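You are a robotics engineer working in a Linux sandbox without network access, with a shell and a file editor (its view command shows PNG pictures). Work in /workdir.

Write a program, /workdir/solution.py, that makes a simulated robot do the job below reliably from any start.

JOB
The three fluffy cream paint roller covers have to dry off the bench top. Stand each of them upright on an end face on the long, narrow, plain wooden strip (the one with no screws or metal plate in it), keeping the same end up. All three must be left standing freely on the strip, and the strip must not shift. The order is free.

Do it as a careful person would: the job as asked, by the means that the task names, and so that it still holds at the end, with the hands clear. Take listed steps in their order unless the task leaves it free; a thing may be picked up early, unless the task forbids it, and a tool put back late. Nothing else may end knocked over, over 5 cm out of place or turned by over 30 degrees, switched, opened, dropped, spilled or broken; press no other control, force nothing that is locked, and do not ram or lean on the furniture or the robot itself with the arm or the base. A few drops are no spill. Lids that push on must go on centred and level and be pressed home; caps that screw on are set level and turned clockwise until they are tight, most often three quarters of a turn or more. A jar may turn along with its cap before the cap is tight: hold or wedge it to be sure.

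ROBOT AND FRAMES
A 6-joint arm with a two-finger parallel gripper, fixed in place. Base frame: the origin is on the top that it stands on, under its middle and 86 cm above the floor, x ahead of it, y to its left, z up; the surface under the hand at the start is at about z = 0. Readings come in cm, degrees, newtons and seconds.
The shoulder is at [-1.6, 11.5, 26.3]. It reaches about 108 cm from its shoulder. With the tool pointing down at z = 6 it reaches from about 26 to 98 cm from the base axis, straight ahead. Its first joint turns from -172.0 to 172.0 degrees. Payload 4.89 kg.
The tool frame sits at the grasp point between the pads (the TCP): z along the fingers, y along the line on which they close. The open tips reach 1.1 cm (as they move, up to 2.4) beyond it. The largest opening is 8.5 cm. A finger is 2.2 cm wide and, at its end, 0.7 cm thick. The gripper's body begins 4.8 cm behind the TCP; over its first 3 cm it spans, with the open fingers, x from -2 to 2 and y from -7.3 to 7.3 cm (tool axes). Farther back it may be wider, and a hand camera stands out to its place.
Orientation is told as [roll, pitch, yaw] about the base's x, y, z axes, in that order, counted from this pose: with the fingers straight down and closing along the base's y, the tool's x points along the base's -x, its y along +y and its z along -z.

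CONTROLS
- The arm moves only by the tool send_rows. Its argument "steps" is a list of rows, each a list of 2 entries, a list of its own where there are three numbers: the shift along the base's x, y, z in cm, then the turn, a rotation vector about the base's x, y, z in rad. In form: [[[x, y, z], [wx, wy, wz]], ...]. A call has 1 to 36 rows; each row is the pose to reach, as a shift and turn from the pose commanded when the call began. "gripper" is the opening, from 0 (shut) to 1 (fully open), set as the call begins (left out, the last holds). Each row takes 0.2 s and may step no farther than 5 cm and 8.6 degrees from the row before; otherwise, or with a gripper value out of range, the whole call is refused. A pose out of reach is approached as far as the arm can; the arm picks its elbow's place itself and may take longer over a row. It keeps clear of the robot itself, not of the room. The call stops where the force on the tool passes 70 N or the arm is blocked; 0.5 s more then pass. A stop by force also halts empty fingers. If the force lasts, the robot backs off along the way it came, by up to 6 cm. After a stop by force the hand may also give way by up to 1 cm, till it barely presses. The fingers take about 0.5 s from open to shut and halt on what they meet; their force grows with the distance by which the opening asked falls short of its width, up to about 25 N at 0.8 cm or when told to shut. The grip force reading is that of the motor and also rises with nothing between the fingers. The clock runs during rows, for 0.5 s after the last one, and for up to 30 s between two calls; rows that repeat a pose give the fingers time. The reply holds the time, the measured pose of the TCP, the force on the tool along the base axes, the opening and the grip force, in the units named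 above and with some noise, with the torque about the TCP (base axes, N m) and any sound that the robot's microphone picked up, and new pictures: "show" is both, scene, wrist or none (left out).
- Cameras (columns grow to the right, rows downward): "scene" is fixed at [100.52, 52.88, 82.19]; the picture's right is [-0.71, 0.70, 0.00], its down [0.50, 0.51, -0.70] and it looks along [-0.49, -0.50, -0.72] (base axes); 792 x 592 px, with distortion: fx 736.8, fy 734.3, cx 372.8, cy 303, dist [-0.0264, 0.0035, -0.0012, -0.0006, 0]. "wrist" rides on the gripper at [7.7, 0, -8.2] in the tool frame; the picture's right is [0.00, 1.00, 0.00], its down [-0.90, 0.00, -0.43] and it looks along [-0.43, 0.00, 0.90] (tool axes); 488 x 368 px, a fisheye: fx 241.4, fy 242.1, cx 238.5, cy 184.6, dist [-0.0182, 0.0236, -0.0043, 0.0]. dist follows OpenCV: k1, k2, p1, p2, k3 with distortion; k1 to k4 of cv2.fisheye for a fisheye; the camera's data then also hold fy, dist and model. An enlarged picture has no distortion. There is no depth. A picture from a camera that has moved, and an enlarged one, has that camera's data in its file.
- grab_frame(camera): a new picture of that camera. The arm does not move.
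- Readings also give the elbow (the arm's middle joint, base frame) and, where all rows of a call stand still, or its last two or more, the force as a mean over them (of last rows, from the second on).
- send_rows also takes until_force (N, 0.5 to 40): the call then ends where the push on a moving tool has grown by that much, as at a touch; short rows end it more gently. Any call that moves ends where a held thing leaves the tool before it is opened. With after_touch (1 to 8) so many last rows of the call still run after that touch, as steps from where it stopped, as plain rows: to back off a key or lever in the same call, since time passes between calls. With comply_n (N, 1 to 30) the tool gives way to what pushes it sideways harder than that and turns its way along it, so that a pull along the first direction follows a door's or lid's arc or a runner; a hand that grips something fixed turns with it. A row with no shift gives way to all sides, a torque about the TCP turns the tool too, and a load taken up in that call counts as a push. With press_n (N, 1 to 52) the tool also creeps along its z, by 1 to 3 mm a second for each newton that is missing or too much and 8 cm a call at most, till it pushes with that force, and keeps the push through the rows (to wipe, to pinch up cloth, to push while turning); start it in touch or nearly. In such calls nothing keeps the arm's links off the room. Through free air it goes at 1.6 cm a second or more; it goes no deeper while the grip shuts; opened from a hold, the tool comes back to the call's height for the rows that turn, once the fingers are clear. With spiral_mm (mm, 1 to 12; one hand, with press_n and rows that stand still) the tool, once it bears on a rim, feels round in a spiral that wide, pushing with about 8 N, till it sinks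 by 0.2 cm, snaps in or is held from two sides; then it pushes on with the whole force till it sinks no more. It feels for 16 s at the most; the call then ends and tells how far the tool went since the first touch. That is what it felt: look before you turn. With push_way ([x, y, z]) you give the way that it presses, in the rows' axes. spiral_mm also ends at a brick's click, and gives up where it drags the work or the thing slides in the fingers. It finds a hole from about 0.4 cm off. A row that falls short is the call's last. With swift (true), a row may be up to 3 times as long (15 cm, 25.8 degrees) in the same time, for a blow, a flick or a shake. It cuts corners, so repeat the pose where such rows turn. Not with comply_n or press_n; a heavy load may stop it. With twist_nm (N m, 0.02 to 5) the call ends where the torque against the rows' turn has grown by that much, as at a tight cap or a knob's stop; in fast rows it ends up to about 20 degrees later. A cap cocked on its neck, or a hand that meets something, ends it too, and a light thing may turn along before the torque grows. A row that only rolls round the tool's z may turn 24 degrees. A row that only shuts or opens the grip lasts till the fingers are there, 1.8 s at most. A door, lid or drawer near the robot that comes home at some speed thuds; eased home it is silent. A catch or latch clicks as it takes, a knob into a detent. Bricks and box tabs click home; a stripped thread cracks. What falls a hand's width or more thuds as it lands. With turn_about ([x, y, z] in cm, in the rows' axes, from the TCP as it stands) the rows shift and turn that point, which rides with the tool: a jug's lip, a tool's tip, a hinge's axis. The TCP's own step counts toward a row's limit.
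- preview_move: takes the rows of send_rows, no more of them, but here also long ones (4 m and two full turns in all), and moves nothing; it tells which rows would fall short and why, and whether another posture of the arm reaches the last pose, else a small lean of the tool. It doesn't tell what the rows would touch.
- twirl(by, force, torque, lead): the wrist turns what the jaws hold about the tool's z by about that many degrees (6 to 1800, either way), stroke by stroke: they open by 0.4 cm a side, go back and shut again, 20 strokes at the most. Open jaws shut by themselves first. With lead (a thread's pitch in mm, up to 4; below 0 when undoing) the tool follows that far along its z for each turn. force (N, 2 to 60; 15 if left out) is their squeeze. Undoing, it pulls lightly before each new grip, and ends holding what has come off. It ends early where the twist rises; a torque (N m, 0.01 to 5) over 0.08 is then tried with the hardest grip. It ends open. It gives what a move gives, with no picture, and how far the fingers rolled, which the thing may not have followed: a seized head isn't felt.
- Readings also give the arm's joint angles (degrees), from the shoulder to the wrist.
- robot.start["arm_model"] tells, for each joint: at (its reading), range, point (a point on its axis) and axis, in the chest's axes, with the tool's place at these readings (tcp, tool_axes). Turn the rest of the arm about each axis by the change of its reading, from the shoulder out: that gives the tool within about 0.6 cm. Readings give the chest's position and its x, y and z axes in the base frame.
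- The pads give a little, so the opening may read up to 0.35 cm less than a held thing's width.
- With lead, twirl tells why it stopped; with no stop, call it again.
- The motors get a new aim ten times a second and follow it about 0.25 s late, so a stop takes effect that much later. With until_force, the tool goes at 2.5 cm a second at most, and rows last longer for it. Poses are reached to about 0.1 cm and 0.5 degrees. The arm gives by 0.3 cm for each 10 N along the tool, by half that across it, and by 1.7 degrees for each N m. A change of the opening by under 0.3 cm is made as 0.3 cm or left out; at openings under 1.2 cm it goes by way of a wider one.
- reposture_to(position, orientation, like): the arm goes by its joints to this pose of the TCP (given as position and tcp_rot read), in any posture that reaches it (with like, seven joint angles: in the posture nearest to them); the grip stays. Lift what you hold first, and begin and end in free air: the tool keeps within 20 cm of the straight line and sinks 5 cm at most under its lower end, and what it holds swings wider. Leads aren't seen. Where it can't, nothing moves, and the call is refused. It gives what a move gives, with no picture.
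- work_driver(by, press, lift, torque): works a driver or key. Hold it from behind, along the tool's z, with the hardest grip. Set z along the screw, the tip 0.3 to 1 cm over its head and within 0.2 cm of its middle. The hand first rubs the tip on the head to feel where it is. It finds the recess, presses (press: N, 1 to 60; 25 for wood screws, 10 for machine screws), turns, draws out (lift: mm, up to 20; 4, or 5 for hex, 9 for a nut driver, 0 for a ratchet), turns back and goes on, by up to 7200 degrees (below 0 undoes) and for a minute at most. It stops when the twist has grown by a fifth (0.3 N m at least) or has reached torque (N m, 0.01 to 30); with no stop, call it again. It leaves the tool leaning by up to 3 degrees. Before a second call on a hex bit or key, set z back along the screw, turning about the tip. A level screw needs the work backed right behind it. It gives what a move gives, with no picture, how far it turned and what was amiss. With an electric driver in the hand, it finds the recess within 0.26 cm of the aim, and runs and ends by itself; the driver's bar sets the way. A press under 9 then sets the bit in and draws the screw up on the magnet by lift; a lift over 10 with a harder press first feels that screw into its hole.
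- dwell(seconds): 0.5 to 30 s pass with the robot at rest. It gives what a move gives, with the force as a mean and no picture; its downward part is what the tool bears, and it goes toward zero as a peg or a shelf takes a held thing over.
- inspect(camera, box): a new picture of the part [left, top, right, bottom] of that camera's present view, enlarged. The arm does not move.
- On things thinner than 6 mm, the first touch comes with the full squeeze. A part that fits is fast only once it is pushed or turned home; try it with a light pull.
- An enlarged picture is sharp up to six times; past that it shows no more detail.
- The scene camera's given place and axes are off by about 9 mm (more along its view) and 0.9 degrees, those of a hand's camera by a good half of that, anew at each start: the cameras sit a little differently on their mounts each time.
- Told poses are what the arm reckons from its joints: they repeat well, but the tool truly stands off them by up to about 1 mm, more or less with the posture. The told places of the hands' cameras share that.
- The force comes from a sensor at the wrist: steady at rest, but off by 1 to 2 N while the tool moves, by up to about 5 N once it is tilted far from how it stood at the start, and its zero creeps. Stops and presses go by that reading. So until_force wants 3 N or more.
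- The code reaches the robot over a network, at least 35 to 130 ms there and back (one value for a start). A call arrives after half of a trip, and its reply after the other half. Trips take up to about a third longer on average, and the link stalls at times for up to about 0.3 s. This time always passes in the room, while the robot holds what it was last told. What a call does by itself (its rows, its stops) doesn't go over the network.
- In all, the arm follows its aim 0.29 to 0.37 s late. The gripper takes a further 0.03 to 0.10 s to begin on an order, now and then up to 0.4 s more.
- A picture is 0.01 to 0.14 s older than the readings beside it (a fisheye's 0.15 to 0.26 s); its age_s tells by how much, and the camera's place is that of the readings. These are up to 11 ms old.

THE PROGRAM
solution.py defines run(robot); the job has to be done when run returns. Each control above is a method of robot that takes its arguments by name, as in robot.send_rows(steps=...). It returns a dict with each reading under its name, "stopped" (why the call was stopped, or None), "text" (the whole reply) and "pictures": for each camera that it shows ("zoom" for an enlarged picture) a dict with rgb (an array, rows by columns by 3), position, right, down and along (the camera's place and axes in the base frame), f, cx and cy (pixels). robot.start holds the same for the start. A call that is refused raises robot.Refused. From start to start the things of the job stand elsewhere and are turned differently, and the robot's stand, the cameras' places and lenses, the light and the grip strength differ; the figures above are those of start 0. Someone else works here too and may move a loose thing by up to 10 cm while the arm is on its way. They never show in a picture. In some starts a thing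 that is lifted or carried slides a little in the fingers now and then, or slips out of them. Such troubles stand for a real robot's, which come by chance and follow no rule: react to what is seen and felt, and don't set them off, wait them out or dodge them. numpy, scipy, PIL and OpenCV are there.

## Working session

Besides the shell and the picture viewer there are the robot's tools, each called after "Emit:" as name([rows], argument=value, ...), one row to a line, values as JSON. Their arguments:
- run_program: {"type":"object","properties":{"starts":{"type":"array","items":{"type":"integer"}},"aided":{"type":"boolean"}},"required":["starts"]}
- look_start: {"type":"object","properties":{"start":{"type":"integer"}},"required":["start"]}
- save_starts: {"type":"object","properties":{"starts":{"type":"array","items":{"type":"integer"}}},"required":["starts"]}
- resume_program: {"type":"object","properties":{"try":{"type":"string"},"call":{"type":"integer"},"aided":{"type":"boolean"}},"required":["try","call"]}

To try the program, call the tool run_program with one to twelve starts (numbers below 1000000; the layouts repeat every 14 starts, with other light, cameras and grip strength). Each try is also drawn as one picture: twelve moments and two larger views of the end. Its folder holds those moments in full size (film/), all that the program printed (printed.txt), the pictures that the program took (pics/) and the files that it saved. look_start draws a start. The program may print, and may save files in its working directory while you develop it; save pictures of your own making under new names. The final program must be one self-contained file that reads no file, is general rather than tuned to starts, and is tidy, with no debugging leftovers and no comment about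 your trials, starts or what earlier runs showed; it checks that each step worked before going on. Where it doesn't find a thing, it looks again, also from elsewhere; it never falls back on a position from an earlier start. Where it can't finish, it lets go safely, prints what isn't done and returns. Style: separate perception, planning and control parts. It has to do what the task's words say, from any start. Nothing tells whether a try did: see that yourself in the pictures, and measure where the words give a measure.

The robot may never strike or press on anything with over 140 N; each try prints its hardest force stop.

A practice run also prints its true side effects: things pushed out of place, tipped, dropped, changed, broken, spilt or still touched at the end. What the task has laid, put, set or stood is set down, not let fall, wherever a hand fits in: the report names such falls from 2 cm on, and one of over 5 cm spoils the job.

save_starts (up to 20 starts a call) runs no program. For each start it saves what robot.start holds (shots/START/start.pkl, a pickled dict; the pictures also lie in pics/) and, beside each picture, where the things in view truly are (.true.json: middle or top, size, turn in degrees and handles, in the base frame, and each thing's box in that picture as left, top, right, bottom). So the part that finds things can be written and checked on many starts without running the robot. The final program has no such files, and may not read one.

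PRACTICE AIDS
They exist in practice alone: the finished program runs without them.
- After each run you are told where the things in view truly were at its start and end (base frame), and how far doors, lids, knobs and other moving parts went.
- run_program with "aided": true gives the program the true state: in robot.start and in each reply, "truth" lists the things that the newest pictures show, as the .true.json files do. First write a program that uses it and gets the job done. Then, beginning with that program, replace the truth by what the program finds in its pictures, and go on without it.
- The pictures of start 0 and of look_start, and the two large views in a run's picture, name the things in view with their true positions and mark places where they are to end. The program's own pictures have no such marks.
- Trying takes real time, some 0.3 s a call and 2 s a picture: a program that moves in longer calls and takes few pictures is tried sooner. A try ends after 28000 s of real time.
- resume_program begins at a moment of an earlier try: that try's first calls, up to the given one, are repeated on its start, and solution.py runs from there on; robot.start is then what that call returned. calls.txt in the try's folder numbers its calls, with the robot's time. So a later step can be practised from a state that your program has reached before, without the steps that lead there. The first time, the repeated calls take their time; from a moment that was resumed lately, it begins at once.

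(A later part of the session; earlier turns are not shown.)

```bash
cd /workdir/dev && cat build.sh && wc -l p0_head.py p1_perc.py p2_plan.py p3_ctrl.py && cat p0_head.py p1_perc.py
```

```text
#!/bin/bash
cd /workdir/dev
cat p0_head.py p1_perc.py p2_plan.py p3_ctrl.py > ../solution.py
[ "$1" = dev ] && cat p9_dev.py >> ../solution.py
python -m py_compile ../solution.py && wc -l ../solution.py; rm -rf ../__pycache__
  180 p0_head.py
  464 p1_perc.py
  195 p2_plan.py
  289 p3_ctrl.py
 1128 total
"""Stand three paint roller covers upright on the long plain wooden strip.

Perception fits outlines of the covers and the strip to the pictures and corrects both cameras'
mounts on the way. Planning chooses order, grasps and places with a model of the whole arm.
Control carries each cover low and in short steps, watching how it sits in the fingers.

Lengths are in cm and angles in degrees. A tool pose is [x, y, z, heading, lean]: the fingers
close along a level line across the heading and lean from straight down toward the heading.
"""
import itertools
from dataclasses import dataclass

import cv2
import numpy as np
from scipy.ndimage import gaussian_filter1d, map_coordinates
from scipy.spatial.transform import Rotation

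COVER_COUNT = 3
COVER_RADIUS, COVER_HEIGHT = 3.0, 23.0
STRIP_LENGTH, STRIP_WIDTH, STRIP_HEIGHT = 60.0, 7.0, 2.0

UP = np.array([0.0, 0.0, 1.0])
TOOL_DOWN = np.diag([-1.0, 1.0, -1.0])


# ------------------------------------------------------------------------------------ geometry

def unit(vectors):
    return vectors / np.maximum(np.linalg.norm(vectors, axis=-1, keepdims=True), 1e-9)


def wrap(angle, period=360.0):
    return (angle + period / 2) % period - period / 2


def level(heading):
    """The level unit vector with this heading."""
    return np.array([np.cos(np.radians(heading)), np.sin(np.radians(heading)), 0.0])


def gap(a, b):
    """The distance of two points as seen from above."""
    return float(np.hypot(a[0] - b[0], a[1] - b[1]))


def grid(reach, step):
    """Level offsets in a square grid, out to reach on each side."""
    x, y = np.meshgrid(*[np.arange(-reach, reach + step / 2, step)] * 2)
    return np.c_[x.ravel(), y.ravel(), np.zeros(x.size)]


def tool_axes(poses):
    """The tool's axes, as columns, for each of the poses."""
    poses = np.atleast_2d(poses)
    turns = Rotation.from_euler("yz", np.c_[-poses[:, 4], poses[:, 3]], degrees=True)
    return turns.as_matrix() @ TOOL_DOWN


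def measured_axes(reading):
    return Rotation.from_euler("xyz", reading["tcp_rot"], degrees=True).as_matrix() @ TOOL_DOWN


@dataclass
class Strip:
    x: float
    y: float
    heading: float

    @property
    def vector(self):
        return np.array([self.x, self.y, self.heading])

    def point(self, along, across=0.0):
        """A point of the top face, counted from its middle."""
        return (np.array([self.x, self.y, STRIP_HEIGHT])
                + np.multiply.outer(along, level(self.heading))
                + np.multiply.outer(across, level(self.heading + 90)))

    def local(self, points):
        """How far points lie along and across the strip from its middle."""
        offset = np.asarray(points)[..., :2] - [self.x, self.y]
        return offset @ level(self.heading)[:2], offset @ level(self.heading + 90)[:2]

    def outside(self, points):
        """How far points lie outside the strip's rim; below zero over the strip."""
        along, across = self.local(points)
        over = np.stack([abs(along) - STRIP_LENGTH / 2, abs(across) - STRIP_WIDTH / 2])
        return np.linalg.norm(np.maximum(over, 0), axis=0) + np.minimum(over.max(axis=0), 0)

    def ground(self, points):
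        """The height of what a cover would stand on at these points."""
        return np.where(self.outside(points) < 0, STRIP_HEIGHT, 0.0)

    def differs(self, other):
        """How far the ends of the two strips are apart, at most."""
        turn = np.radians(abs(wrap(self.heading - other.heading, 180)))
        return gap(self.vector, other.vector) + turn * STRIP_LENGTH / 2


@dataclass
class Hold:
    """How a cover sits in the fingers.

    Its top face is depth above the TCP, its axis lies ahead of the TCP by so much, and it hangs
    upright when the tool leans by slant.
    """
    depth: float
    ahead: float
    slant: float

    @staticmethod
    def axes(tool, slants):
        """A held cover's axes, as columns, for each of the slants."""
        pivots = Rotation.from_rotvec(np.outer(slants, [0, 1, 0]), degrees=True)
        return tool @ TOOL_DOWN @ pivots.as_matrix()

    def foot(self, pose):
        axes = self.axes(tool_axes(pose)[0], [self.slant])[0]
        return pose[:3] + axes @ [self.ahead, 0, self.depth - COVER_HEIGHT]

    def pose(self, foot, heading):
        """The tool's pose at which the cover hangs upright with its foot there."""
        tcp = foot + (COVER_HEIGHT - self.depth) * UP - self.ahead * level(heading)
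        return np.array([*tcp, heading, self.slant])


class Arm:
    """Closed-form posture of the arm, and spheres that enclose it and the hand."""

    UPPER_ARM, FOREARM, SIDE_OFFSET, WRIST, TOOL = 42.5, 39.2, 13.3, 10.0, 24.2
    HAND = np.array(
        [(0, side * y, z, radius) for side in (1, -1) for y, z, radius in
         ((4.6, 0.4, 1.2), (4.6, -1.4, 1.2), (5.5, -3.2, 1.7), (5.4, -5.8, 2.2), (4.0, -8.3, 2.2))]
        + [(0, 0, -7.2, 2.4), (0, 0, -11, 4.2), (0, 0, -14.5, 4.2), (0, 0, -18, 4.4),
           (0, 0, -22, 4.3), (0, 0, -26, 4.8), (8.3, 0, -9.4, 2.4), (5.5, 0, -11.2, 1.3),
           (-4.8, 0, -9.5, 3.0)])

    def __init__(self, start):
        first_joint = np.array(start["arm_model"]["point"][0]) @ np.array(start["chest axes"])
        self.shoulder = np.array(start["chest position"]) + first_joint

    def bearing(self, point):
        return np.degrees(np.arctan2(point[1] - self.shoulder[1], point[0] - self.shoulder[0]))

    def posture(self, poses):
        """For each pose: whether it is reached, the elbow's bend, and spheres [x, y, z, radius]."""
        poses = np.atleast_2d(poses)
        axes = tool_axes(poses)
        fingers = axes[:, :, 2]
        wrist = poses[:, :3] - self.TOOL * fingers
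        offset = wrist - self.shoulder
        radius = np.hypot(offset[:, 0], offset[:, 1])
        pan = (np.arctan2(offset[:, 1], offset[:, 0])
               - np.arcsin(self.SIDE_OFFSET / np.maximum(radius, self.SIDE_OFFSET)))
        ahead = np.c_[np.cos(pan), np.sin(pan), np.zeros_like(pan)]
        left = np.cross(UP, ahead)
        inward = unit(np.cross(left, fingers))
        reach = offset + self.WRIST * inward - self.SIDE_OFFSET * left
        bend = np.arccos(np.clip(((reach ** 2).sum(1) - self.UPPER_ARM ** 2 - self.FOREARM ** 2)
                                 / (2 * self.UPPER_ARM * self.FOREARM), -1, 1))
        stoop = (np.arctan2((reach * ahead).sum(1), reach[:, 2])
                 - np.arctan2(self.FOREARM * np.sin(bend),
                              self.UPPER_ARM + self.FOREARM * np.cos(bend)))
        elbow = self.shoulder + self.UPPER_ARM * (np.sin(stoop)[:, None] * ahead
                                                  + np.cos(stoop)[:, None] * UP)
        knuckle = self.shoulder + reach
        bend = np.degrees(bend)
        reached = ((radius > 17) & (abs(np.degrees(pan)) < 165) & (bend > 14) & (bend < 158)
                   & (abs((fingers * left).sum(1)) < 0.8)
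                   & ((inward * axes[:, :, 0]).sum(1) > np.cos(np.radians(165))))
        links = ((self.shoulder + 13.8 * left, elbow + 13.8 * left, 5.6, 12),
                 (elbow + 16 * left, elbow, 6.3, 5),
                 (elbow + 0.7 * left, knuckle + 0.7 * left, 4.3, 12),
                 (knuckle - 2.5 * left, knuckle + self.SIDE_OFFSET * left, 4.7, 5),
                 (knuckle + self.SIDE_OFFSET * left + 2.5 * inward, wrist, 4.7, 5))
        centres = [np.linspace(a, b, count, axis=1) for a, b, _, count in links]
        centres.append(poses[:, None, :3] + np.einsum("nij,sj->nsi", axes, self.HAND[:, :3]))
        radii = np.concatenate([[size] * count for _, _, size, count in links] + [self.HAND[:, 3]])
        centres = np.concatenate(centres, axis=1)
        return reached, bend, np.dstack([centres, np.broadcast_to(radii, centres.shape[:2])])


# ---------------------------------------------------------------------------------- perception

OUTLINE_STEPS = np.linspace(-0.94, 0.94, 18)
# Toward its foot a cover takes on the bench's colour, so this part of its outline counts for less.
FOOT_ARC = 3
TRUE_COLOUR = np.clip(np.array([OUTLINE_STEPS] * 2 + [[1.0] * 18, [-1.0] * 18]) + 1.1, 0.2, 1)
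LEAST_GAP = 1.8 * COVER_RADIUS
MOUNT_SPREAD = {"scene": np.array([0.7, 0.7, 1.2, 0.9, 0.9, 0.9]),
                "wrist": np.array([0.4, 0.4, 0.6, 0.5, 0.5, 0.5])}


class Camera:
    """What is learnt of a camera: its mount's error and the bench's colour as it sees it."""

    def __init__(self, name):
        self.name = name
        self.error = np.zeros(6)
        self.bench = None


class View:
    """One picture with its lens, its colour channels and what the robot hides in it."""

    def __init__(self, camera, picture, reading, spheres):
        self.camera, self.picture, self.spheres = camera, picture, spheres
        self.tcp, self.tool = np.array(reading["position"]), measured_axes(reading)
        self.opening = reading["opening"]
        self.axes = np.array([picture["right"], picture["down"], picture["along"]], float)
        rgb = picture["rgb"].astype(np.float32) + 4
        self.light = cv2.GaussianBlur(rgb.mean(axis=2), (0, 0), 0.6)
        red, green, blue = cv2.split(np.log(cv2.GaussianBlur(rgb, (0, 0), 1.0)))
        self.yellow = green - blue
        self.hue = 0.3 * self.yellow - 0.7 * (red - green)
        self._cream = None

    @property
    def cream(self):
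        """From 0 to 1, how much each pixel has the covers' colour, judged against the bench's."""
        if self._cream is None:
            hue, yellow = self.hue - self.camera.bench[0], self.yellow - self.camera.bench[1]
            self._cream = (np.clip((hue - 0.018) / 0.024, 0, 1) * np.clip((0.13 - hue) / 0.03, 0, 1)
                           * np.clip((0.12 - abs(yellow + 0.06)) / 0.04, 0, 1)
                           * np.clip((self.light - 40) / 20, 0, 1))
        return self._cream

    @property
    def eye(self):
        return np.asarray(self.picture["position"]) + self.camera.error[:3] @ self.axes

    def project(self, points):
        """The pixels of points, and whether they are within the picture."""
        picture = self.picture
        turn = Rotation.from_rotvec(self.camera.error[3:], degrees=True).as_matrix()
        x, y, z = np.moveaxis((points - self.eye) @ (turn @ self.axes).T, -1, 0)
        k = picture["dist"]
        off_axis = np.maximum(np.hypot(x, y), 1e-9)
        angle = np.arctan2(off_axis, z)
        if picture["model"] == "fisheye":
            scale = angle * np.polyval([k[3], k[2], k[1], k[0], 1], angle ** 2) / off_axis
            x, y = x * scale, y * scale
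        else:
            x, y = x / np.maximum(z, 1), y / np.maximum(z, 1)
            r2 = x * x + y * y
            scale = np.polyval([k[4], k[1], k[0], 1], r2)
            x, y = (x * scale + 2 * k[2] * x * y + k[3] * (r2 + 2 * x * x),
                    y * scale + 2 * k[3] * x * y + k[2] * (r2 + 2 * y * y))
        u, v = picture["f"] * x + picture["cx"], picture["fy"] * y + picture["cy"]
        rows, columns = self.light.shape
        within = (angle < 0.98) & (u > 3) & (u < columns - 4) & (v > 3) & (v < rows - 4)
        return np.stack([u, v], axis=-1), within

    def hidden(self, points):
        """Whether the hand or the arm is in front of these points."""
        if self.camera.name == "wrist":
            eye, local = (self.eye - self.tcp) @ self.tool, (points - self.tcp) @ self.tool
            hidden = np.zeros(points.shape[:-1], bool)
            for face in (1.3, -1.3):
                share = (eye[0] - face) / np.maximum(eye[0] - local[..., 0], 1e-6)
                _, y, z = np.moveaxis(eye + share[..., None] * (local - eye), -1, 0)
                finger = (abs(y) > self.opening / 2 - 0.1) & (abs(y) < 8.5) & (z < 2.5)
                hidden |= (share < 1) & (finger | (z < -5.2))
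            return hidden
        depths = self.hits(points, self.spheres[:, :3], self.spheres[:, 3] + 0.4)
        return depths < np.linalg.norm(points - self.eye, axis=-1) + 1

    def in_line(self, points, feet):
        """Whether these points are in front of or behind one of the covers that stand at feet."""
        centres = np.reshape(feet, (-1, 1, 3)) + np.outer(np.linspace(1, COVER_HEIGHT - 1, 8), UP)
        return self.hits(points, centres.reshape(-1, 3), COVER_RADIUS + 0.9) < np.inf

    def hits(self, points, centres, radii):
        """How far off the first sphere is on the line of sight through each point."""
        depths = unit(points - self.eye) @ (centres - self.eye).T
        hit = (depths > 0) & (((centres - self.eye) ** 2).sum(1) - depths ** 2 < radii ** 2)
        return np.min(depths, axis=-1, where=hit, initial=np.inf)

    @staticmethod
    def sample(image, pixels):
        return map_coordinates(image, [pixels[..., 1], pixels[..., 0]], order=1, mode="nearest")

    def trace(self, outline):
        """Pixels, outward normals and visibility of an outline of shape (..., 4, steps, 3)."""
        pixels, within = self.project(outline)
        normals = unit(np.gradient(pixels, axis=-2))[..., ::-1] * [1, -1]
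        inner, _ = self.project(0.9 * outline + 0.1 * outline.mean(axis=(-2, -3), keepdims=True))
        normals *= np.sign((normals * (pixels - inner)).sum(-1, keepdims=True))
        return pixels, normals, within & ~self.hidden(outline)

    def learn_bench(self, strip):
        """Take the bench's colour from around the strip, unless it is known."""
        if self.camera.bench is None:
            along, across = np.meshgrid(np.arange(-34.0, 35), [-9.0, -8, -7, 7, 8, 9])
            points = strip.point(along, across) * [1, 1, 0]
            pixels, within = self.project(points)
            pixels = pixels[within & ~self.hidden(points)]
            if len(pixels) > 100:
                self.camera.bench = np.median([self.sample(self.hue, pixels),
                                               self.sample(self.yellow, pixels)], axis=1)


def cover_outlines(eye, centres, axes, half_width=COVER_RADIUS):
    """The two flanks and two rim arcs that bound covers as seen from eye.

    The columns of axes are a cover's wide way, the way it is squeezed, and its length.
    """
    scale = np.array([COVER_RADIUS, half_width, COVER_HEIGHT / 2])
    local = np.einsum("nij,ni->nj", axes, eye - centres) / scale
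    facing = np.arctan2(local[:, 1:2], local[:, :1])
    half = np.arccos(1 / np.maximum(np.hypot(local[:, :1], local[:, 1:2]), 1))
    flat = np.zeros((len(centres), len(OUTLINE_STEPS)))
    angles = [facing + side * half + flat for side in (1, -1)]
    heights = [flat + OUTLINE_STEPS] * 2
    for end in (1, -1):
        face_seen = local[:, 2:] * end > 1
        angles.append(np.where(face_seen, facing + np.pi + (np.pi - half) * OUTLINE_STEPS,
< truncated lines 329-360 >
... others):
    """How well the views bear out one more cover, besides the others, at each of the feet."""
    scores = sum(np.subtract(*cover_evidence(view, standing_outlines(view.eye, feet), slack, others))
                 for view in views)
    for other in others:
        scores[np.hypot(*(feet - other)[:, :2].T) < LEAST_GAP] = -np.inf
    return scores


@dataclass
class Edges:
    """Edge points found along an outline. Shown marks where one ought to have been found."""
    pixels: np.ndarray
    normals: np.ndarray
    found: np.ndarray
    shown: np.ndarray


def find_edges(view, outline, reach, is_strip):
    """Look for the thing's edge within reach pixels of each point of the outline."""
    pixels, normals, shown = view.trace(outline)
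    offsets = np.arange(-reach - 2.5, reach + 2.6, 0.5)
    lines = pixels[..., None, :] + offsets[:, None] * normals[..., None, :]
    light, hue, yellow, cream = (view.sample(image, lines)
                                 for image in (view.light, view.hue, view.yellow, view.cream))

    def fall(profile, span=1):
        size = len(offsets)
        return profile[..., 5 - span:size - 5 - span] - profile[..., 5 + span:size - 5 + span]

    darkening = fall(light) / light.mean(axis=-1, keepdims=True)
    if is_strip:
        woody = (hue < view.camera.bench[0] + 0.025) & (yellow > view.camera.bench[1] - 0.13)
        foot, _ = view.project(outline - STRIP_HEIGHT * UP)
        shown &= woody.all(axis=-1) & (((foot - pixels) * normals).sum(-1) < 0.7)
        strength = np.maximum(darkening, 0) / 0.02
    else:
        contrast = np.sqrt((darkening / 0.05) ** 2 + (fall(hue) / 0.007) ** 2
                           + (fall(yellow) / 0.02) ** 2)
        strength = contrast * np.clip(2 * fall(cream, 5) - 0.4, 0, 1) / 0.7
        shown &= cream.mean(axis=-1) < 0.9
        shown[FOOT_ARC] = False
    best = np.clip(strength.argmax(axis=-1), 1, strength.shape[-1] - 2)[..., None]
    before, peak, after = (np.take_along_axis(strength, best + k, -1)[..., 0] for k in (-1, 0, 1))
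    fraction = 0.5 * (before - after) / np.minimum(before - 2 * peak + after, -1e-6)
    shift = offsets[5:-5][best[..., 0]] + 0.5 * np.clip(fraction, -1, 1)
    found = shown & (peak > 1) & (peak >= np.maximum(before, after))
    return Edges(pixels + shift[..., None] * normals, normals, found, shown)


@dataclass
class Fit:
    values: np.ndarray
    spread: np.ndarray
    matched: np.ndarray
    shown: np.ndarray

    def holds(self, share, count=25):
        """Whether at least this share of the outline, and so many points, lie on edges."""
        return self.matched.sum() >= max(share * self.shown.sum(), count)


def fit_outlines(model, guess, spread, reaches, first=None, prior=None):
    """Adjust values until the outlines of model(values) lie on the pictures' edges.

    The model yields (view, outline, is_strip). The values are held near prior by their spread.
    First may give the outlines along which the edges are sought in the first round.
    """
    values = np.array(guess, float)
    prior = values.copy() if prior is None else prior
    spread = np.asarray(spread, float)
    for reach in reaches:
        edges = [find_edges(view, outline, reach, is_strip)
                 for view, outline, is_strip in first or list(model(values))]

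        def misses(trial):
            return [((view.project(outline)[0] - edge.pixels) * edge.normals).sum(-1)[edge.found]
                    for (view, outline, _), edge in zip(model(trial), edges)]

        base = np.concatenate(misses(values))
        slopes = np.array([np.concatenate(misses(values + step)) - base
                           for step in 0.01 * np.eye(len(values))]).T / 0.01
        change = np.zeros_like(values)
        for tolerance in (50.0 if first else reach, 0.5 * reach, 0.3 * reach, 0.3 * reach):
            weights = 1 / (1 + ((base + slopes @ change) / tolerance) ** 2) / 1.5
            normal = (slopes.T * weights) @ slopes + np.diag(spread ** -2)
            change = -np.linalg.solve(normal, (slopes.T * weights) @ base
                                      + (values - prior) / spread ** 2)
        values, first = values + change, None
    return Fit(values, np.sqrt(np.diag(np.linalg.inv(normal))),
               np.array([(abs(miss) < 0.7 * reach).sum() for miss in misses(values)]),
               np.array([edge.shown.sum() for edge in edges]))


def fit_strip(views, strip, reaches=(6, 4, 3)):
    def model(values):
        return [(view, strip_outline(Strip(*values)), True) for view in views]
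    return fit_outlines(model, strip.vector, [2, 2, 3], reaches)


def fit_cover(views, foot, height_spread=0.02):
    def model(values):
        return [(view, standing_outlines(view.eye, values)[0], False) for view in views]
    return fit_outlines(model, foot, [2, 2, height_spread], (8, 4, 3))


def search_strip(view, middle=(0.0, 0.0), half_size=125.0, headings=np.arange(-90, 90, 2.0)):
    """The best match of a wood-coloured bar of the strip's size, lighter than its surroundings."""
    cell = 0.5
    ticks = np.arange(-half_size, half_size + 0.1, cell)
    plane = np.dstack([*np.meshgrid(ticks + middle[0], ticks + middle[1]),
                       np.full((len(ticks),) * 2, STRIP_HEIGHT)])
    pixels, within = view.project(plane)
    channels = cv2.GaussianBlur(np.dstack([np.log(view.light), view.hue, view.yellow]), (0, 0), 0.8)
    flat = cv2.remap(channels, pixels.astype(np.float32), None, cv2.INTER_LINEAR)
    flat *= (within & (flat[..., 2] > 0.07) & (flat[..., 1] < 0.02))[..., None]
    length, width, pivot = int(STRIP_LENGTH / cell), int(STRIP_WIDTH / cell), (len(ticks) - 1) / 2

    def rim(image, axis, side, distance, span, sight):
        change = np.roll(image, side, axis) - np.roll(image, -side, axis)
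        edge = (np.clip(change[..., 0] / 0.12, -0.3, 1)
                * ((abs(change[..., 1]) < 0.035) & (abs(change[..., 2]) < 0.12)))
        edge = cv2.blur(edge, (span, 1) if axis == 0 else (1, span))
        faces = sight[1 - axis] * side > 0
        return np.max([np.roll(edge, -side * (distance + extra), axis)
                       for extra in range(-1, 6 if faces else 2)], axis=0)

    best_score, best = 0.0, None
    for heading in headings:
        turn = cv2.getRotationMatrix2D((pivot, pivot), float(heading), 1)
        image = cv2.warpAffine(flat, turn, flat.shape[:2], flags=cv2.INTER_NEAREST)
        sight = -turn[:, :2] @ view.axes[2, :2]
        sides = [rim(image, 0, side, width // 2, length, sight) for side in (1, -1)]
        ends = [rim(image, 1, side, length // 2, width - 3, sight) for side in (1, -1)]
        stubs = np.minimum(*(rim(image, 0, side, width // 2, width, sight) for side in (1, -1)))
        runs_on = np.maximum(*(np.roll(stubs, side * (length // 2 + width), 1) for side in (1, -1)))
        score = (0.4 * np.minimum(*sides) + 0.2 * sum(sides) + 0.1 * sum(ends)
                 - 0.35 * np.maximum(runs_on, 0))
        row, column = np.unravel_index(cv2.blur(score, (3, 3)).argmax(), score.shape)
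        if score[row, column] > best_score:
            x, y = (cv2.invertAffineTransform(turn) @ [column, row, 1] - pivot) * cell + middle
            best_score, best = float(score[row, column]), Strip(x, y, float(heading))
    return best, best_score


def search_covers(views, strip, known=()):
    """The feet of upright covers besides the known ones, the clearest first."""
    feet = grid(125, 1.0)
    feet = feet[abs(np.linalg.norm(feet, axis=1) - 70) < 55]
    feet[:, 2] = strip.ground(feet)
    likely = np.zeros(len(feet), bool)
    for view in views:
        pixels, within = view.project(feet[:, None] + np.outer([2, 7, 12, 17, 21], UP))
        likely |= (view.sample(view.cream, pixels) * within).sum(axis=1) > 2.5
    feet, found = feet[likely], []
    while len(feet) and len(found) + len(known) < COVER_COUNT:
        scores = standing_scores(views, feet, 0.9, [*known, *found])
        if scores.max() > 0.2:
            found.append(feet[scores.argmax()])
        feet = feet[scores > 0.2]
    return found


def calibrate(views, strip):
    """Correct the cameras' mounts so that all views agree. Returns the strip, or None."""
    cameras = list({view.camera.name: view.camera for view in views}.values())
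    sightings, feet = [], []
    for view in views:
        near, _ = search_strip(view, (strip.x, strip.y), 42.0, strip.heading + np.arange(-6, 7, 2))
        fit = fit_strip([view], near or strip, (8, 6, 6))
        if fit.holds(0.6, 12):
            sightings.append((view, None, strip_outline(Strip(*fit.values))))
        for foot in search_covers([view], strip):
            fit = fit_cover([view], foot, height_spread=1.0)
            if fit.holds(0.6):
                if all(gap(fit.values, other) > 5 for other in feet):
                    feet.append(np.array([*fit.values[:2], foot[2]]))
                index = int(np.argmin([gap(fit.values, other) for other in feet]))
                sightings.append((view, index, standing_outlines(view.eye, fit.values)[0]))
    mounts = 6 * len(cameras)

    def model(values):
        for k, camera in enumerate(cameras):
            camera.error = values[6 * k:6 * k + 6].copy()
        places = values[mounts + 3:].reshape(-1, 2)
        return [(view, strip_outline(Strip(*values[mounts:mounts + 3])), True) if index is None else
                (view, standing_outlines(view.eye, [*places[index], feet[index][2]])[0], False)
                for view, index, _ in sightings]

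    guess = np.concatenate([camera.error for camera in cameras] + [strip.vector]
                           + [foot[:2] for foot in feet])
    spread = np.concatenate([MOUNT_SPREAD[camera.name] for camera in cameras]
                            + [np.full(len(guess) - mounts, 10.0)])
    prior = np.r_[np.zeros(mounts), guess[mounts:]]
    while sum(index is None and view.camera.name == "wrist" for view, index, _ in sightings) >= 2:
        model(guess)
        first = [(view, outline, index is None) for view, index, outline in sightings]
        fit = fit_outlines(model, guess, spread, (5, 4, 3, 2.5), first, prior)
        shares = fit.matched / np.maximum(fit.shown, 1)
        if shares.min() > 0.55:
            model(fit.values)
            return Strip(*fit.values[mounts:mounts + 3])
        del sightings[shares.argmin()]
    model(guess)
    return None


def track_cover(views, foot, others, strip):
    """Where the cover that stood at foot is now, or None if it is no longer near there."""
    feet = foot + grid(11, 1.0)
    moved = np.linalg.norm(feet - foot, axis=1) > 1.5
    feet[moved, 2] = strip.ground(feet[moved])
    scores = standing_scores(views, feet, 0.8, others) - 0.2 * moved
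    best = scores.argmax()
    if scores[best] < -0.15:
        return None
    guess = feet[best]
    close = [view for view in views if view.camera.name == "wrist" and gap(view.eye, guess) < 25]
    if close:
        feet = guess + grid(1.5, 0.3)
        scores = standing_scores(close, feet, 0.4, ())
        guess, close = (feet[scores.argmax()], True) if scores.max() > 0.15 else (guess, False)
    if close or moved[best]:
        fit = fit_cover(views, guess)
        if fit.holds(0.5):
            return np.array([*fit.values[:2], guess[2]])
    return None if moved[best] else foot


def strip_stays(views, strip):
    """Whether each side and end of the strip that the views show is still in its place."""
    edges = [find_edges(view, strip_outline(strip), 5, True) for view in views]
    found = sum(edge.found.sum(axis=1) for edge in edges)
    shown = sum(edge.shown.sum(axis=1) for edge in edges)
    return not np.any((shown >= 12) & (found < 0.2 * shown))


def moved_strip(views, strip):
    """The strip in its new place if the views show that it has been moved, else None."""
    if not strip_stays(views, strip):
        for view in views:
            guess, score = search_strip(view, (strip.x, strip.y), 48.0)
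            if score > 0.45:
                fit = fit_strip(views, guess)
                if fit.holds(0.6) and strip_stays(views, Strip(*fit.values)):
                    return Strip(*fit.values) if strip.differs(Strip(*fit.values)) > 0.8 else None
    return None


class HoldWatch:
    """Follows a gripped cover by the mottling of its nap and by its outline."""

    NEAR = np.array(list(itertools.product(np.arange(-4, 5) * 0.15, (-0.2, 0, 0.2), range(-3, 4))))
    WIDE = np.array(list(itertools.product(np.arange(-4.6, 1.1, 0.2), np.arange(-1.6, 1.7, 0.4),
                                           (-24, -19, -15, -11, -8, -5, -3, 0, 3, 5, 8, 11, 15, 19, 24))))

    def __init__(self, wrist, scene, hold):
        self.first = self.last = np.array([hold.depth, hold.ahead, hold.slant])
        self.nap = self.mottling(wrist, *self.locate(wrist, self.first[None]))[0]
        self.score = self.best(wrist, scene, self.first[None])[1]

    @staticmethod
    def locate(view, holds):
        """The top's middle and the axes of a cover for each row [depth, ahead, slant]."""
        axes = Hold.axes(view.tool, holds[:, 2])
        return view.tcp + axes[:, :, 2] * holds[:, :1] + axes[:, :, 0] * holds[:, 1:2], axes

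    @staticmethod
    def mottling(wrist, tops, axes):
        """The pattern on the upper part of the side that faces the hand's camera."""
        below, round_ = np.meshgrid(np.arange(0.3, 9, 0.12), np.radians(np.linspace(-45, 45, 9)))
        surface = np.dstack([-COVER_RADIUS * np.cos(round_), wrist.opening / 2 * np.sin(round_),
                             -below])
        pixels, _ = wrist.project(tops[:, None, None] + np.einsum("nij,pkj->npki", axes, surface))
        light = wrist.sample(np.log(cv2.GaussianBlur(wrist.light, (0, 0), 1.0)), pixels)
        fine, coarse = (gaussian_filter1d(light, size, mode="nearest") for size in (1, 4))
        return unit(np.clip(fine - coarse, -0.02, 0.02).reshape(len(tops), -1))

    def best(self, wrist, scene, holds):
        tops, axes = self.locate(wrist, holds)
        centres = tops - COVER_HEIGHT / 2 * axes[:, :, 2]
        scores = self.mottling(wrist, tops, axes) @ self.nap
        for view, slack in ((wrist, 0.2), (scene, 0.6)):
            outlines = cover_outlines(view.eye, centres, axes, wrist.opening / 2)
            scores += 0.5 * np.subtract(*cover_evidence(view, outlines, slack))
        return holds[scores.argmax()], float(scores.max())

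    def look(self, wrist, scene):
        """The hold that suits the views best, and how well; sought widely if the last one won't do."""
        hold, score = self.best(wrist, scene, self.last + self.NEAR)
        if score < max(self.score - 0.15, 0.85):
            rough, _ = self.best(wrist, scene, self.first + self.WIDE)
            hold, score = max((hold, score), self.best(wrist, scene, rough + self.NEAR),
                              key=lambda match: match[1])
        self.last, self.score = hold, score
        return Hold(*hold), score
```

```bash
cd /workdir/dev && cat p2_plan.py p3_ctrl.py
```

```text
# ------------------------------------------------------------------------------------ planning

GRIP_DEPTH = 3.7
PALM_ROOM = 4.4
HOVER_HEIGHT, TRAVEL_HEIGHT, LOOKOUT_HEIGHT = 30.0, 33.0, 40.0
CARRY_HEIGHT = STRIP_HEIGHT + 1.2
CARRY_STEP, RIM_STEP = 3.0, 1.2
SPACING = 12.0
SLOTS = np.arange(-24.0, 24.1, 2.0)
LEAST_MARGIN, AMPLE_MARGIN = 1.2, 4.0
CAMERA_OFFSET = 7.7


@dataclass
class Transfer:
    """One cover's way: its foot, the grasp, its place on the strip and the tool's heading there."""
    foot: np.ndarray
    grasp: np.ndarray
    place: np.ndarray
    heading: float


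def at_height(pose, height):
    return np.array([pose[0], pose[1], height, pose[3], pose[4]])


def drawn_back(pose, height):
    """The pose drawn back along the fingers until the TCP is at this height."""
    fingers = tool_axes(pose)[0, :, 2]
    return pose + [*fingers * (height - pose[2]) / fingers[2], 0, 0]


def grasp_hold(lean):
    """The deepest hold that keeps the cover's rim off the palm."""
    sine, cosine = np.sin(np.radians(lean)), np.cos(np.radians(lean))
    return Hold(min(GRIP_DEPTH, (PALM_ROOM - COVER_RADIUS * sine) / cosine), 0.0, lean)


def well_placed(foot, strip):
    along, across = strip.local(foot)
    return foot[2] > 1 and abs(across) < 1.0 and abs(along) < STRIP_LENGTH / 2 - COVER_RADIUS


def carry_step(foot, place, strip):
    """The share of the way to place for the next step, shortest where the foot crosses the rim."""
    distance = gap(foot, place)
    shares = np.linspace(1, 0.1, 19) * min(1.0, CARRY_STEP / max(distance, 1e-6))
    now = strip.outside(foot)
    if now < 1.0:
        return shares[0]
    after = strip.outside(foot + np.outer(shares, place - foot))
    return shares[np.argmax(after >= min(now - RIM_STEP, COVER_RADIUS + 0.3))]


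def resting_place(foot, strip):
    """The nearest place where a held cover can stand firmly, on the strip or clear of it."""
    along, across = strip.local(foot)
    if strip.outside(foot) < 1.0 and foot[2] > STRIP_HEIGHT - 0.6:
        limit = STRIP_LENGTH / 2 - COVER_RADIUS - 1
        return strip.point(np.clip(along, -limit, limit))
    places = foot * [1, 1, 0] + grid(9, 0.5)
    places = places[strip.outside(places) > COVER_RADIUS + 1]
    return places[np.hypot(*(places - foot)[:, :2].T).argmin()]


class Planner:
    """Chooses poses and ways that the arm reaches without coming near a standing cover."""

    def __init__(self, arm):
        self.arm = arm

    def margin(self, way, covers, carrying=False):
        """The least room between robot and covers along a way; below zero if it isn't reached."""
        poses = [way[0][None]]
        for a, b in zip(way, way[1:]):
            count = int(max(np.linalg.norm((b - a)[:3]) / 1.5, abs(b - a)[3:].max() / 5))
            poses.append(np.linspace(a, b, count + 2)[1:])
        poses = np.vstack(poses)
        reached, _, spheres = self.arm.posture(poses)
        margin = AMPLE_MARGIN if reached.all() else -10.0
        for foot in covers:
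            beside = np.hypot(spheres[..., 0] - foot[0], spheres[..., 1] - foot[1]) - COVER_RADIUS
            above = spheres[..., 2] - foot[2] - COVER_HEIGHT
            room = np.hypot(np.maximum(beside, 0), np.maximum(above, 0)) - spheres[..., 3]
            margin = min(margin, room.min())
            if carrying:
                gaps = np.hypot(*(poses[:, :2] - foot[:2]).T)
                margin = gaps.min(where=gaps < gaps[0], initial=margin + 2 * COVER_RADIUS)
                margin -= 2 * COVER_RADIUS
        return margin

    def route(self, start, goal, covers):
        """The way with the most room from start to goal over the covers, or None."""
        ways = []
        for height in (TRAVEL_HEIGHT, LOOKOUT_HEIGHT, LOOKOUT_HEIGHT + 7):
            ends = [drawn_back(pose, max(pose[2], height)) for pose in (start, goal)]
            middle = (ends[0] + ends[1]) / 2
            middle[:2] = (self.arm.shoulder + 55 * level(self.arm.bearing(middle)))[:2]
            ways += [[*ends, goal], [ends[0], middle, ends[1], goal]]
        margins = [self.margin(way[:-1], covers) - 0.1 * k for k, way in enumerate(ways)]
        return ways[int(np.argmax(margins))] if max(margins) > 0.5 else None

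    def along_strip(self, strip, point):
        """The strip's heading that points away from the robot at this point."""
        bearing = self.arm.bearing(point)
        return bearing + wrap(strip.heading - bearing, 180)

    def lookout(self, point, heading, covers=()):
        """A pose with the hand's camera over the point, or as near to it as the arm gets."""
        outward = level(self.arm.bearing(point))
        for shift in sorted(range(-40, 41, 4), key=abs):
            tcp = np.asarray(point) + CAMERA_OFFSET * level(heading) + shift * outward
            pose = np.array([tcp[0], tcp[1], LOOKOUT_HEIGHT, heading, 0.0])
            if self.margin([pose], covers) > 2 and 30 < self.arm.posture(pose)[1][0] < 145:
                return pose
        return None

    def survey_poses(self, strip, covers):
        """Three differently turned looks at the strip, each from a place of its own."""
        heading = self.along_strip(strip, strip.vector)
        poses = [self.lookout(strip.point(0) + along * level(heading), heading + turn, covers)
                 for turn, along in ((-90, 12), (0, -8), (90, -12))]
        return [pose for pose in poses if pose is not None]

    def search_poses(self, covers):
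        """Looks from elsewhere, spread over the bench before the robot."""
        poses = [self.lookout(self.arm.shoulder + radius * level(bearing), bearing + turn, covers)
                 for radius, bearing, turn in ((50, 0, 0), (70, 0, 90), (70, -35, -90),
                                               (45, -60, 0), (70, 30, -90))]
        return [pose for pose in poses if pose is not None]

    def grasps(self, foot, others):
        """The ways to take a cover by its top, cheapest first, as (cost, pose)."""
        options = []
        for lean, turn in itertools.product((0, 15, 25, 35, 40, 45, 50, 55), range(-90, 91, 15)):
            cost = 0.15 * lean + 0.02 * abs(turn)
            if len(options) >= 3 and cost > options[2][0]:
                continue
            pose = grasp_hold(lean).pose(foot, self.arm.bearing(foot) + turn)
            way = [drawn_back(pose, TRAVEL_HEIGHT), pose, at_height(pose, pose[2] + CARRY_HEIGHT)]
            margin = self.margin(way, others)
            if margin > LEAST_MARGIN:
                stretch = max(0.0, 30 - self.arm.posture(pose)[1][0])
                options.append((cost + 2 * (AMPLE_MARGIN - margin) + 0.3 * stretch, pose))
                options.sort(key=lambda option: option[0])
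        return options[:3]

    @staticmethod
    def places(foot, waiting, placed, strip):
        """Free places on the strip, as (length of this and the later carries, place)."""
        slots = [point for point in strip.point(SLOTS)
                 if all(gap(point, other) > SPACING - 0.5 for other in placed)]
        lengths = np.array([[gap(start, point) for point in slots] for start in (foot, *waiting)])
        apart = np.array([[gap(a, b) > SPACING - 0.5 for a in slots] for b in slots])
        best = {}
        for choice in itertools.permutations(range(len(slots)), len(lengths)):
            if all(apart[a, b] for a, b in itertools.combinations(choice, 2)):
                total = sum(row[k] for row, k in zip(lengths, choice))
                best[choice[0]] = min(total, best.get(choice[0], np.inf))
        return [(total, slots[k]) for k, total in best.items()]

    def transfers(self, foot, waiting, placed, strip):
        """The ways to bring one cover onto the strip, cheapest first."""
        others, options = [*waiting, *placed], []
        places = self.places(foot, waiting, placed, strip)
        for (cost, grasp), (length, place) in itertools.product(self.grasps(foot, others), places):
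            hold = grasp_hold(grasp[4])
            for heading, extra in ((self.along_strip(strip, place), 0.0), (grasp[3], 1.0)):
                base = cost + extra + 0.15 * length
                if len(options) >= 6 and base > options[5][0]:
                    continue
                down = hold.pose(place, heading)
                height = COVER_HEIGHT + CARRY_HEIGHT - hold.depth
                carry = [at_height(grasp, height), at_height(down, height), down]
                margin = min(self.margin(carry, others, carrying=True),
                             self.margin([down, drawn_back(down, TRAVEL_HEIGHT)], others))
                if margin > LEAST_MARGIN:
                    options.append((base + 2 * (AMPLE_MARGIN - margin),
                                    Transfer(foot, grasp, place, heading)))
                    options.sort(key=lambda option: option[0])
        return [transfer for _, transfer in options[:6]]

    def plan(self, waiting, placed, strip):
        """Transfers for as many of the waiting covers as can be had, the farthest first."""
        best = []
        for k in np.argsort([-gap(foot, self.arm.shoulder) for foot in waiting]):
            rest = waiting[:k] + waiting[k + 1:]
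            for transfer in self.transfers(waiting[k], rest, placed, strip):
                plan = [transfer, *self.plan(rest, [*placed, transfer.place], strip)]
                if len(plan) == len(waiting):
                    return plan
                best = max(best, plan, key=len)
        return best


# ------------------------------------------------------------------------------------- control

ROW_TIME, MAX_ROWS = 0.2, 30
FREE_SPEED, NEAR_SPEED, TOUCH_SPEED, TURN_SPEED = 15.0, 6.0, 1.5, 30.0
TOUCH_FORCE, BUMP_FORCE, SHUT_FORCE = 4.0, 10.0, 25.0
PAD_ADVANCE = 0.35
LEAST_DEPTH = 1.6
LEAST_HOLD_SCORE = 0.55
MAX_ROUNDS, MAX_CARRY_STEPS = 20, 50


class GiveUp(Exception):
    """The job cannot be carried on."""


class Hand:
    """Moves the tool and turns the replies into poses and views."""

    def __init__(self, robot, arm):
        self.robot, self.arm = robot, arm
        self.cameras = {name: Camera(name) for name in ("wrist", "scene")}
        self.take(robot.start, 0.0)

    def take(self, reading, heading):
        _, pitch, yaw = reading["tcp_rot"]
        self.reading = reading
        self.pose = np.array([*reading["position"], heading + wrap(yaw - heading), -pitch])

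    def send(self, poses, **options):
        """Go through the poses, a row each. Returns whether the call ran to its end."""
        turns = Rotation.from_matrix(tool_axes(poses) @ measured_axes(self.reading).T).as_rotvec()
        steps = np.stack([poses[:, :3] - self.pose[:3], turns], axis=1).tolist()
        self.take(self.robot.send_rows(steps=steps, **options), poses[-1, 3])
        return not self.reading["stopped"]

    def move(self, way, speed, look=False, **options):
        """Follow the way with a soft start and end. Returns whether nothing stopped the move."""
        way = np.array([self.pose, *way])
        legs = np.diff(way, axis=0)
        times = np.maximum(np.linalg.norm(legs[:, :3], axis=1) / speed,
                           np.linalg.norm(legs[:, 3:], axis=1) / TURN_SPEED) + 1e-3
        count = int(np.ceil(times.sum() / ROW_TIME)) + 2
        middles = np.arange(count) + 0.5
        pace = np.minimum(np.minimum(middles, count - middles), 2)
        moments = np.r_[np.cumsum(pace) / pace.sum(), [1] * 2 * look] * times.sum()
        poses = np.array([np.interp(moments, np.r_[0, times.cumsum()], part) for part in way.T]).T
        calls = np.array_split(poses, int(np.ceil(len(poses) / MAX_ROWS)))
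        return all(self.send(rows, show="both" if look and rows is calls[-1] else "none", **options)
                   for rows in calls)

    def shut(self):
        """Squeeze, drawing back as the pads advance so as not to press the cover down, and look."""
        for _ in range(3):
            back = np.r_[PAD_ADVANCE * tool_axes(self.pose)[0, :, 2], 0, 0]
            self.send(self.pose - np.outer([0.7, 1, 1], back), gripper=0.0, until_force=SHUT_FORCE)
            if self.reading["opening"] < 2 * COVER_RADIUS - 0.5:
                break
        self.send(np.tile(self.pose, (6, 1)), gripper=0.0, show="both")

    def open(self):
        self.send(np.tile(self.pose, (5, 1)), gripper=1.0)

    def look(self):
        """The views of the hand's camera and the fixed one, from where the tool is."""
        pictures = self.reading.get("pictures") or {}
        spheres = self.arm.posture(self.pose)[2][0]
        return [View(camera, pictures.get(name) or self.robot.grab_frame(camera=name)["pictures"][name],
                     self.reading, spheres) for name, camera in self.cameras.items()]

    @property
    def is_open(self):
        return self.reading["opening"] > 2 * COVER_RADIUS + 1

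    @property
    def is_holding(self):
        return 1.5 < self.reading["opening"] < 2 * COVER_RADIUS


class Job:
    """Keeps track of the strip and the covers, and stands the covers on the strip one by one."""

    def __init__(self, robot):
        self.planner = Planner(Arm(robot.start))
        self.hand = Hand(robot, self.planner.arm)
        self.strip = None
        self.covers = []

    def work(self):
        self.hand.move([at_height(self.hand.pose, max(self.hand.pose[2], LOOKOUT_HEIGHT))],
                       FREE_SPEED, look=True)
        for _ in range(MAX_ROUNDS):
            afresh = self.strip is None
            if afresh:
                self.find_strip()
            if len(self.covers) < COVER_COUNT:
                self.find_covers()
            waiting, placed = self.sorted_covers()
            plan = self.planner.plan(waiting, placed, self.strip)
            if plan:
                self.transfer(plan[0])
            elif len(placed) == COVER_COUNT:
                if self.confirm():
                    return
            elif afresh:
                raise GiveUp("there is no clear way to take the next cover" if waiting else
                             "no other upright cover is to be seen")
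            else:
                self.strip = None
        raise GiveUp("the covers did not stay where they were put")

    def sorted_covers(self):
        """The covers that still have to be moved, and those that stand well on the strip."""
        done = [self.strip is not None and well_placed(foot, self.strip) for foot in self.covers]
        return ([foot for foot, placed in zip(self.covers, done) if not placed],
                [foot for foot, placed in zip(self.covers, done) if placed])

    def travel(self, goal):
        """Take the empty hand over the covers to the goal, if there is a way, and look."""
        way = self.planner.route(self.hand.pose, goal, self.covers)
        if way is not None and not self.hand.move(way, FREE_SPEED, look=True):
            raise GiveUp("the arm was stopped on its way")
        return way is not None

    def find_strip(self):
        """Look for the strip from here, then from elsewhere, until a survey bears it out."""
        for pose in [None, *self.planner.search_poses(self.covers)]:
            if pose is None or self.travel(pose):
                wrist, scene = self.hand.look()
                for view, middle, size in ((scene, (0, 0), 125), (wrist, wrist.eye[:2], 60)):
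                    guess, score = search_strip(view, middle, size)
                    if score > 0.45 and self.survey(guess, scene):
                        return
        raise GiveUp("the strip is nowhere to be seen")

    def survey(self, guess, scene):
        """Look at the supposed strip from above. Returns whether it is the strip."""
        views = [scene]
        for pose in self.planner.survey_poses(guess, self.covers):
            if self.travel(pose):
                views += self.hand.look()
        for camera in self.hand.cameras.values():
            camera.bench = None
        for view in views:
            view.learn_bench(guess)
        if any(view.camera.bench is None for view in views):
            return False
        self.strip = calibrate(views, guess)
        if self.strip is not None:
            self.covers = []
            self.add_covers(views)
        return self.strip is not None

    def add_covers(self, views):
        for foot in search_covers(views, self.strip, self.covers):
            fit = fit_cover(views, foot)
            if fit.holds(0.45) and all(gap(fit.values, other) > LEAST_GAP for other in self.covers):
                self.covers.append(np.array([*fit.values[:2], foot[2]]))

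    def find_covers(self):
        """Look from other places until all covers are found or the places are used up."""
        for pose in (self.planner.survey_poses(self.strip, self.covers)
                     + self.planner.search_poses(self.covers)):
            if len(self.covers) < COVER_COUNT and self.travel(pose):
                self.track_covers(self.hand.look())

    def track_covers(self, views):
        pending, self.covers = list(self.covers), []
        while pending:
            foot = track_cover(views, pending.pop(0), pending + self.covers, self.strip)
            if foot is not None:
                self.covers.append(foot)
        if len(self.covers) < COVER_COUNT:
            self.add_covers(views)

    def observe(self):
        """Bring strip and covers up to date. Returns whether all is about where it was."""
        views, before = self.hand.look(), self.covers
        self.track_covers(views)
        if moved_strip(views, self.strip):
            self.strip = None
        return (self.strip is not None and len(before) == len(self.covers)
                and all(min(gap(foot, old) for old in before) < 2 for foot in self.covers))

    def confirm(self):
        """Take the hand clear and check from there that all covers stand on the strip."""
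        any(self.travel(pose) for pose in self.planner.survey_poses(self.strip, self.covers))
        if not strip_stays(self.hand.look(), self.strip):
            self.strip = None
        return self.strip is not None and self.observe() and not self.sorted_covers()[0]

    def transfer(self, transfer):
        """Carry out a transfer as far as it goes well; the hand ends empty above the covers."""
        hold = self.approach(transfer)
        if hold is not None:
            self.hand.shut()
            if self.hand.is_holding:
                hold.depth = transfer.foot[2] + COVER_HEIGHT - self.hand.pose[2]
                self.covers = [foot for foot in self.covers if gap(foot, self.hand.pose) > COVER_RADIUS]
                self.carry(hold, transfer)
        self.withdraw()
        if self.strip is not None:
            self.observe()

    def approach(self, transfer):
        """Bring the open fingers round the cover, looking on the way. Returns the hold, or None."""
        hold, heading = grasp_hold(transfer.grasp[4]), transfer.grasp[3]
        if not self.travel(drawn_back(transfer.grasp, HOVER_HEIGHT + transfer.foot[2])):
            raise GiveUp("there is no clear way to the next cover")
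        over_top = transfer.foot[2] + COVER_HEIGHT + 3
        for height in (over_top, transfer.grasp[2], None):
            if not self.observe():
                return None
            foot = min(self.covers, key=lambda foot: gap(foot, transfer.foot))
            pose = hold.pose(foot, heading)
            if height is None:
                hold.ahead = float((foot - self.hand.pose[:3]) @ level(heading))
                return hold if gap(pose, self.hand.pose) < 0.8 else None
            way = [drawn_back(pose, self.hand.pose[2]), drawn_back(pose, height)]
            if not self.hand.move(way, NEAR_SPEED, look=True, until_force=BUMP_FORCE):
                return None

    def carry(self, hold, transfer):
        """Lift the gripped cover and bring it to its place, or set it down where that fails."""
        watch = HoldWatch(*self.hand.look(), hold)
        foot, heading = hold.foot(self.hand.pose), self.hand.pose[3]
        share, height = 0.0, CARRY_HEIGHT
        for _ in range(MAX_CARRY_STEPS):
            target = foot + share * (transfer.place - foot)
            heading += share * (transfer.heading - heading)
            pose = hold.pose(np.array([*target[:2], height]), heading)
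            arrived = self.hand.move([pose], NEAR_SPEED, look=True)
            if not self.hand.is_holding:
                return
            views = self.hand.look()
            hold, score = watch.look(*views)
            foot = hold.foot(self.hand.pose)
            moved = moved_strip(views, self.strip)
            place = resting_place(foot, moved or self.strip)
            shallow = hold.depth < LEAST_DEPTH
            if moved or not arrived or score < LEAST_HOLD_SCORE or (shallow and place[2] == 0):
                break
            if share == 1:
                place = transfer.place
                break
            share = carry_step(foot, transfer.place, self.strip)
            height = STRIP_HEIGHT + 0.3 if shallow else CARRY_HEIGHT
        self.set_down(watch, hold, place, heading)

    def set_down(self, watch, hold, place, heading):
        """Lower the cover onto the place until it is felt to stand there, and seen to be upright."""
        for _ in range(4):
            height = max(hold.foot(self.hand.pose)[2], place[2] + 0.3)
            self.hand.move([hold.pose(np.array([*place[:2], height]), heading)], NEAR_SPEED)
            touched = not self.hand.move([hold.pose(place - 1.0 * UP, heading)], TOUCH_SPEED,
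                                         look=True, until_force=TOUCH_FORCE)
            hold, _ = watch.look(*self.hand.look())
            foot = hold.foot(self.hand.pose)
            if not self.hand.is_holding or (touched and abs(foot[2] - place[2]) < 0.6
                                            and abs(hold.slant - self.hand.pose[4]) < 3.5):
                break
        self.covers.append(np.array([*foot[:2], place[2]]))

    def withdraw(self):
        """Open the fingers and draw them back over the covers."""
        if not self.hand.is_open:
            self.hand.open()
        if self.hand.pose[2] < TRAVEL_HEIGHT - 1:
            self.hand.move([drawn_back(self.hand.pose, TRAVEL_HEIGHT)], NEAR_SPEED, look=True)

    def let_go(self):
        """Stand down whatever is in the fingers and take the hand clear."""
        if self.hand.is_holding:
            lower = self.hand.pose - [0, 0, CARRY_HEIGHT + 1, 0, 0]
            self.hand.move([lower], TOUCH_SPEED, until_force=TOUCH_FORCE)
        self.withdraw()


def run(robot):
    job = Job(robot)
    try:
        job.work()
    except (GiveUp, robot.Refused) as reason:
        job.let_go()
        missing = COVER_COUNT - len(job.sorted_covers()[1])
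        print(f"Not done: {missing} of {COVER_COUNT} covers not known to be on the strip ({reason}).")
    else:
        print("All covers stand on the strip.")
```

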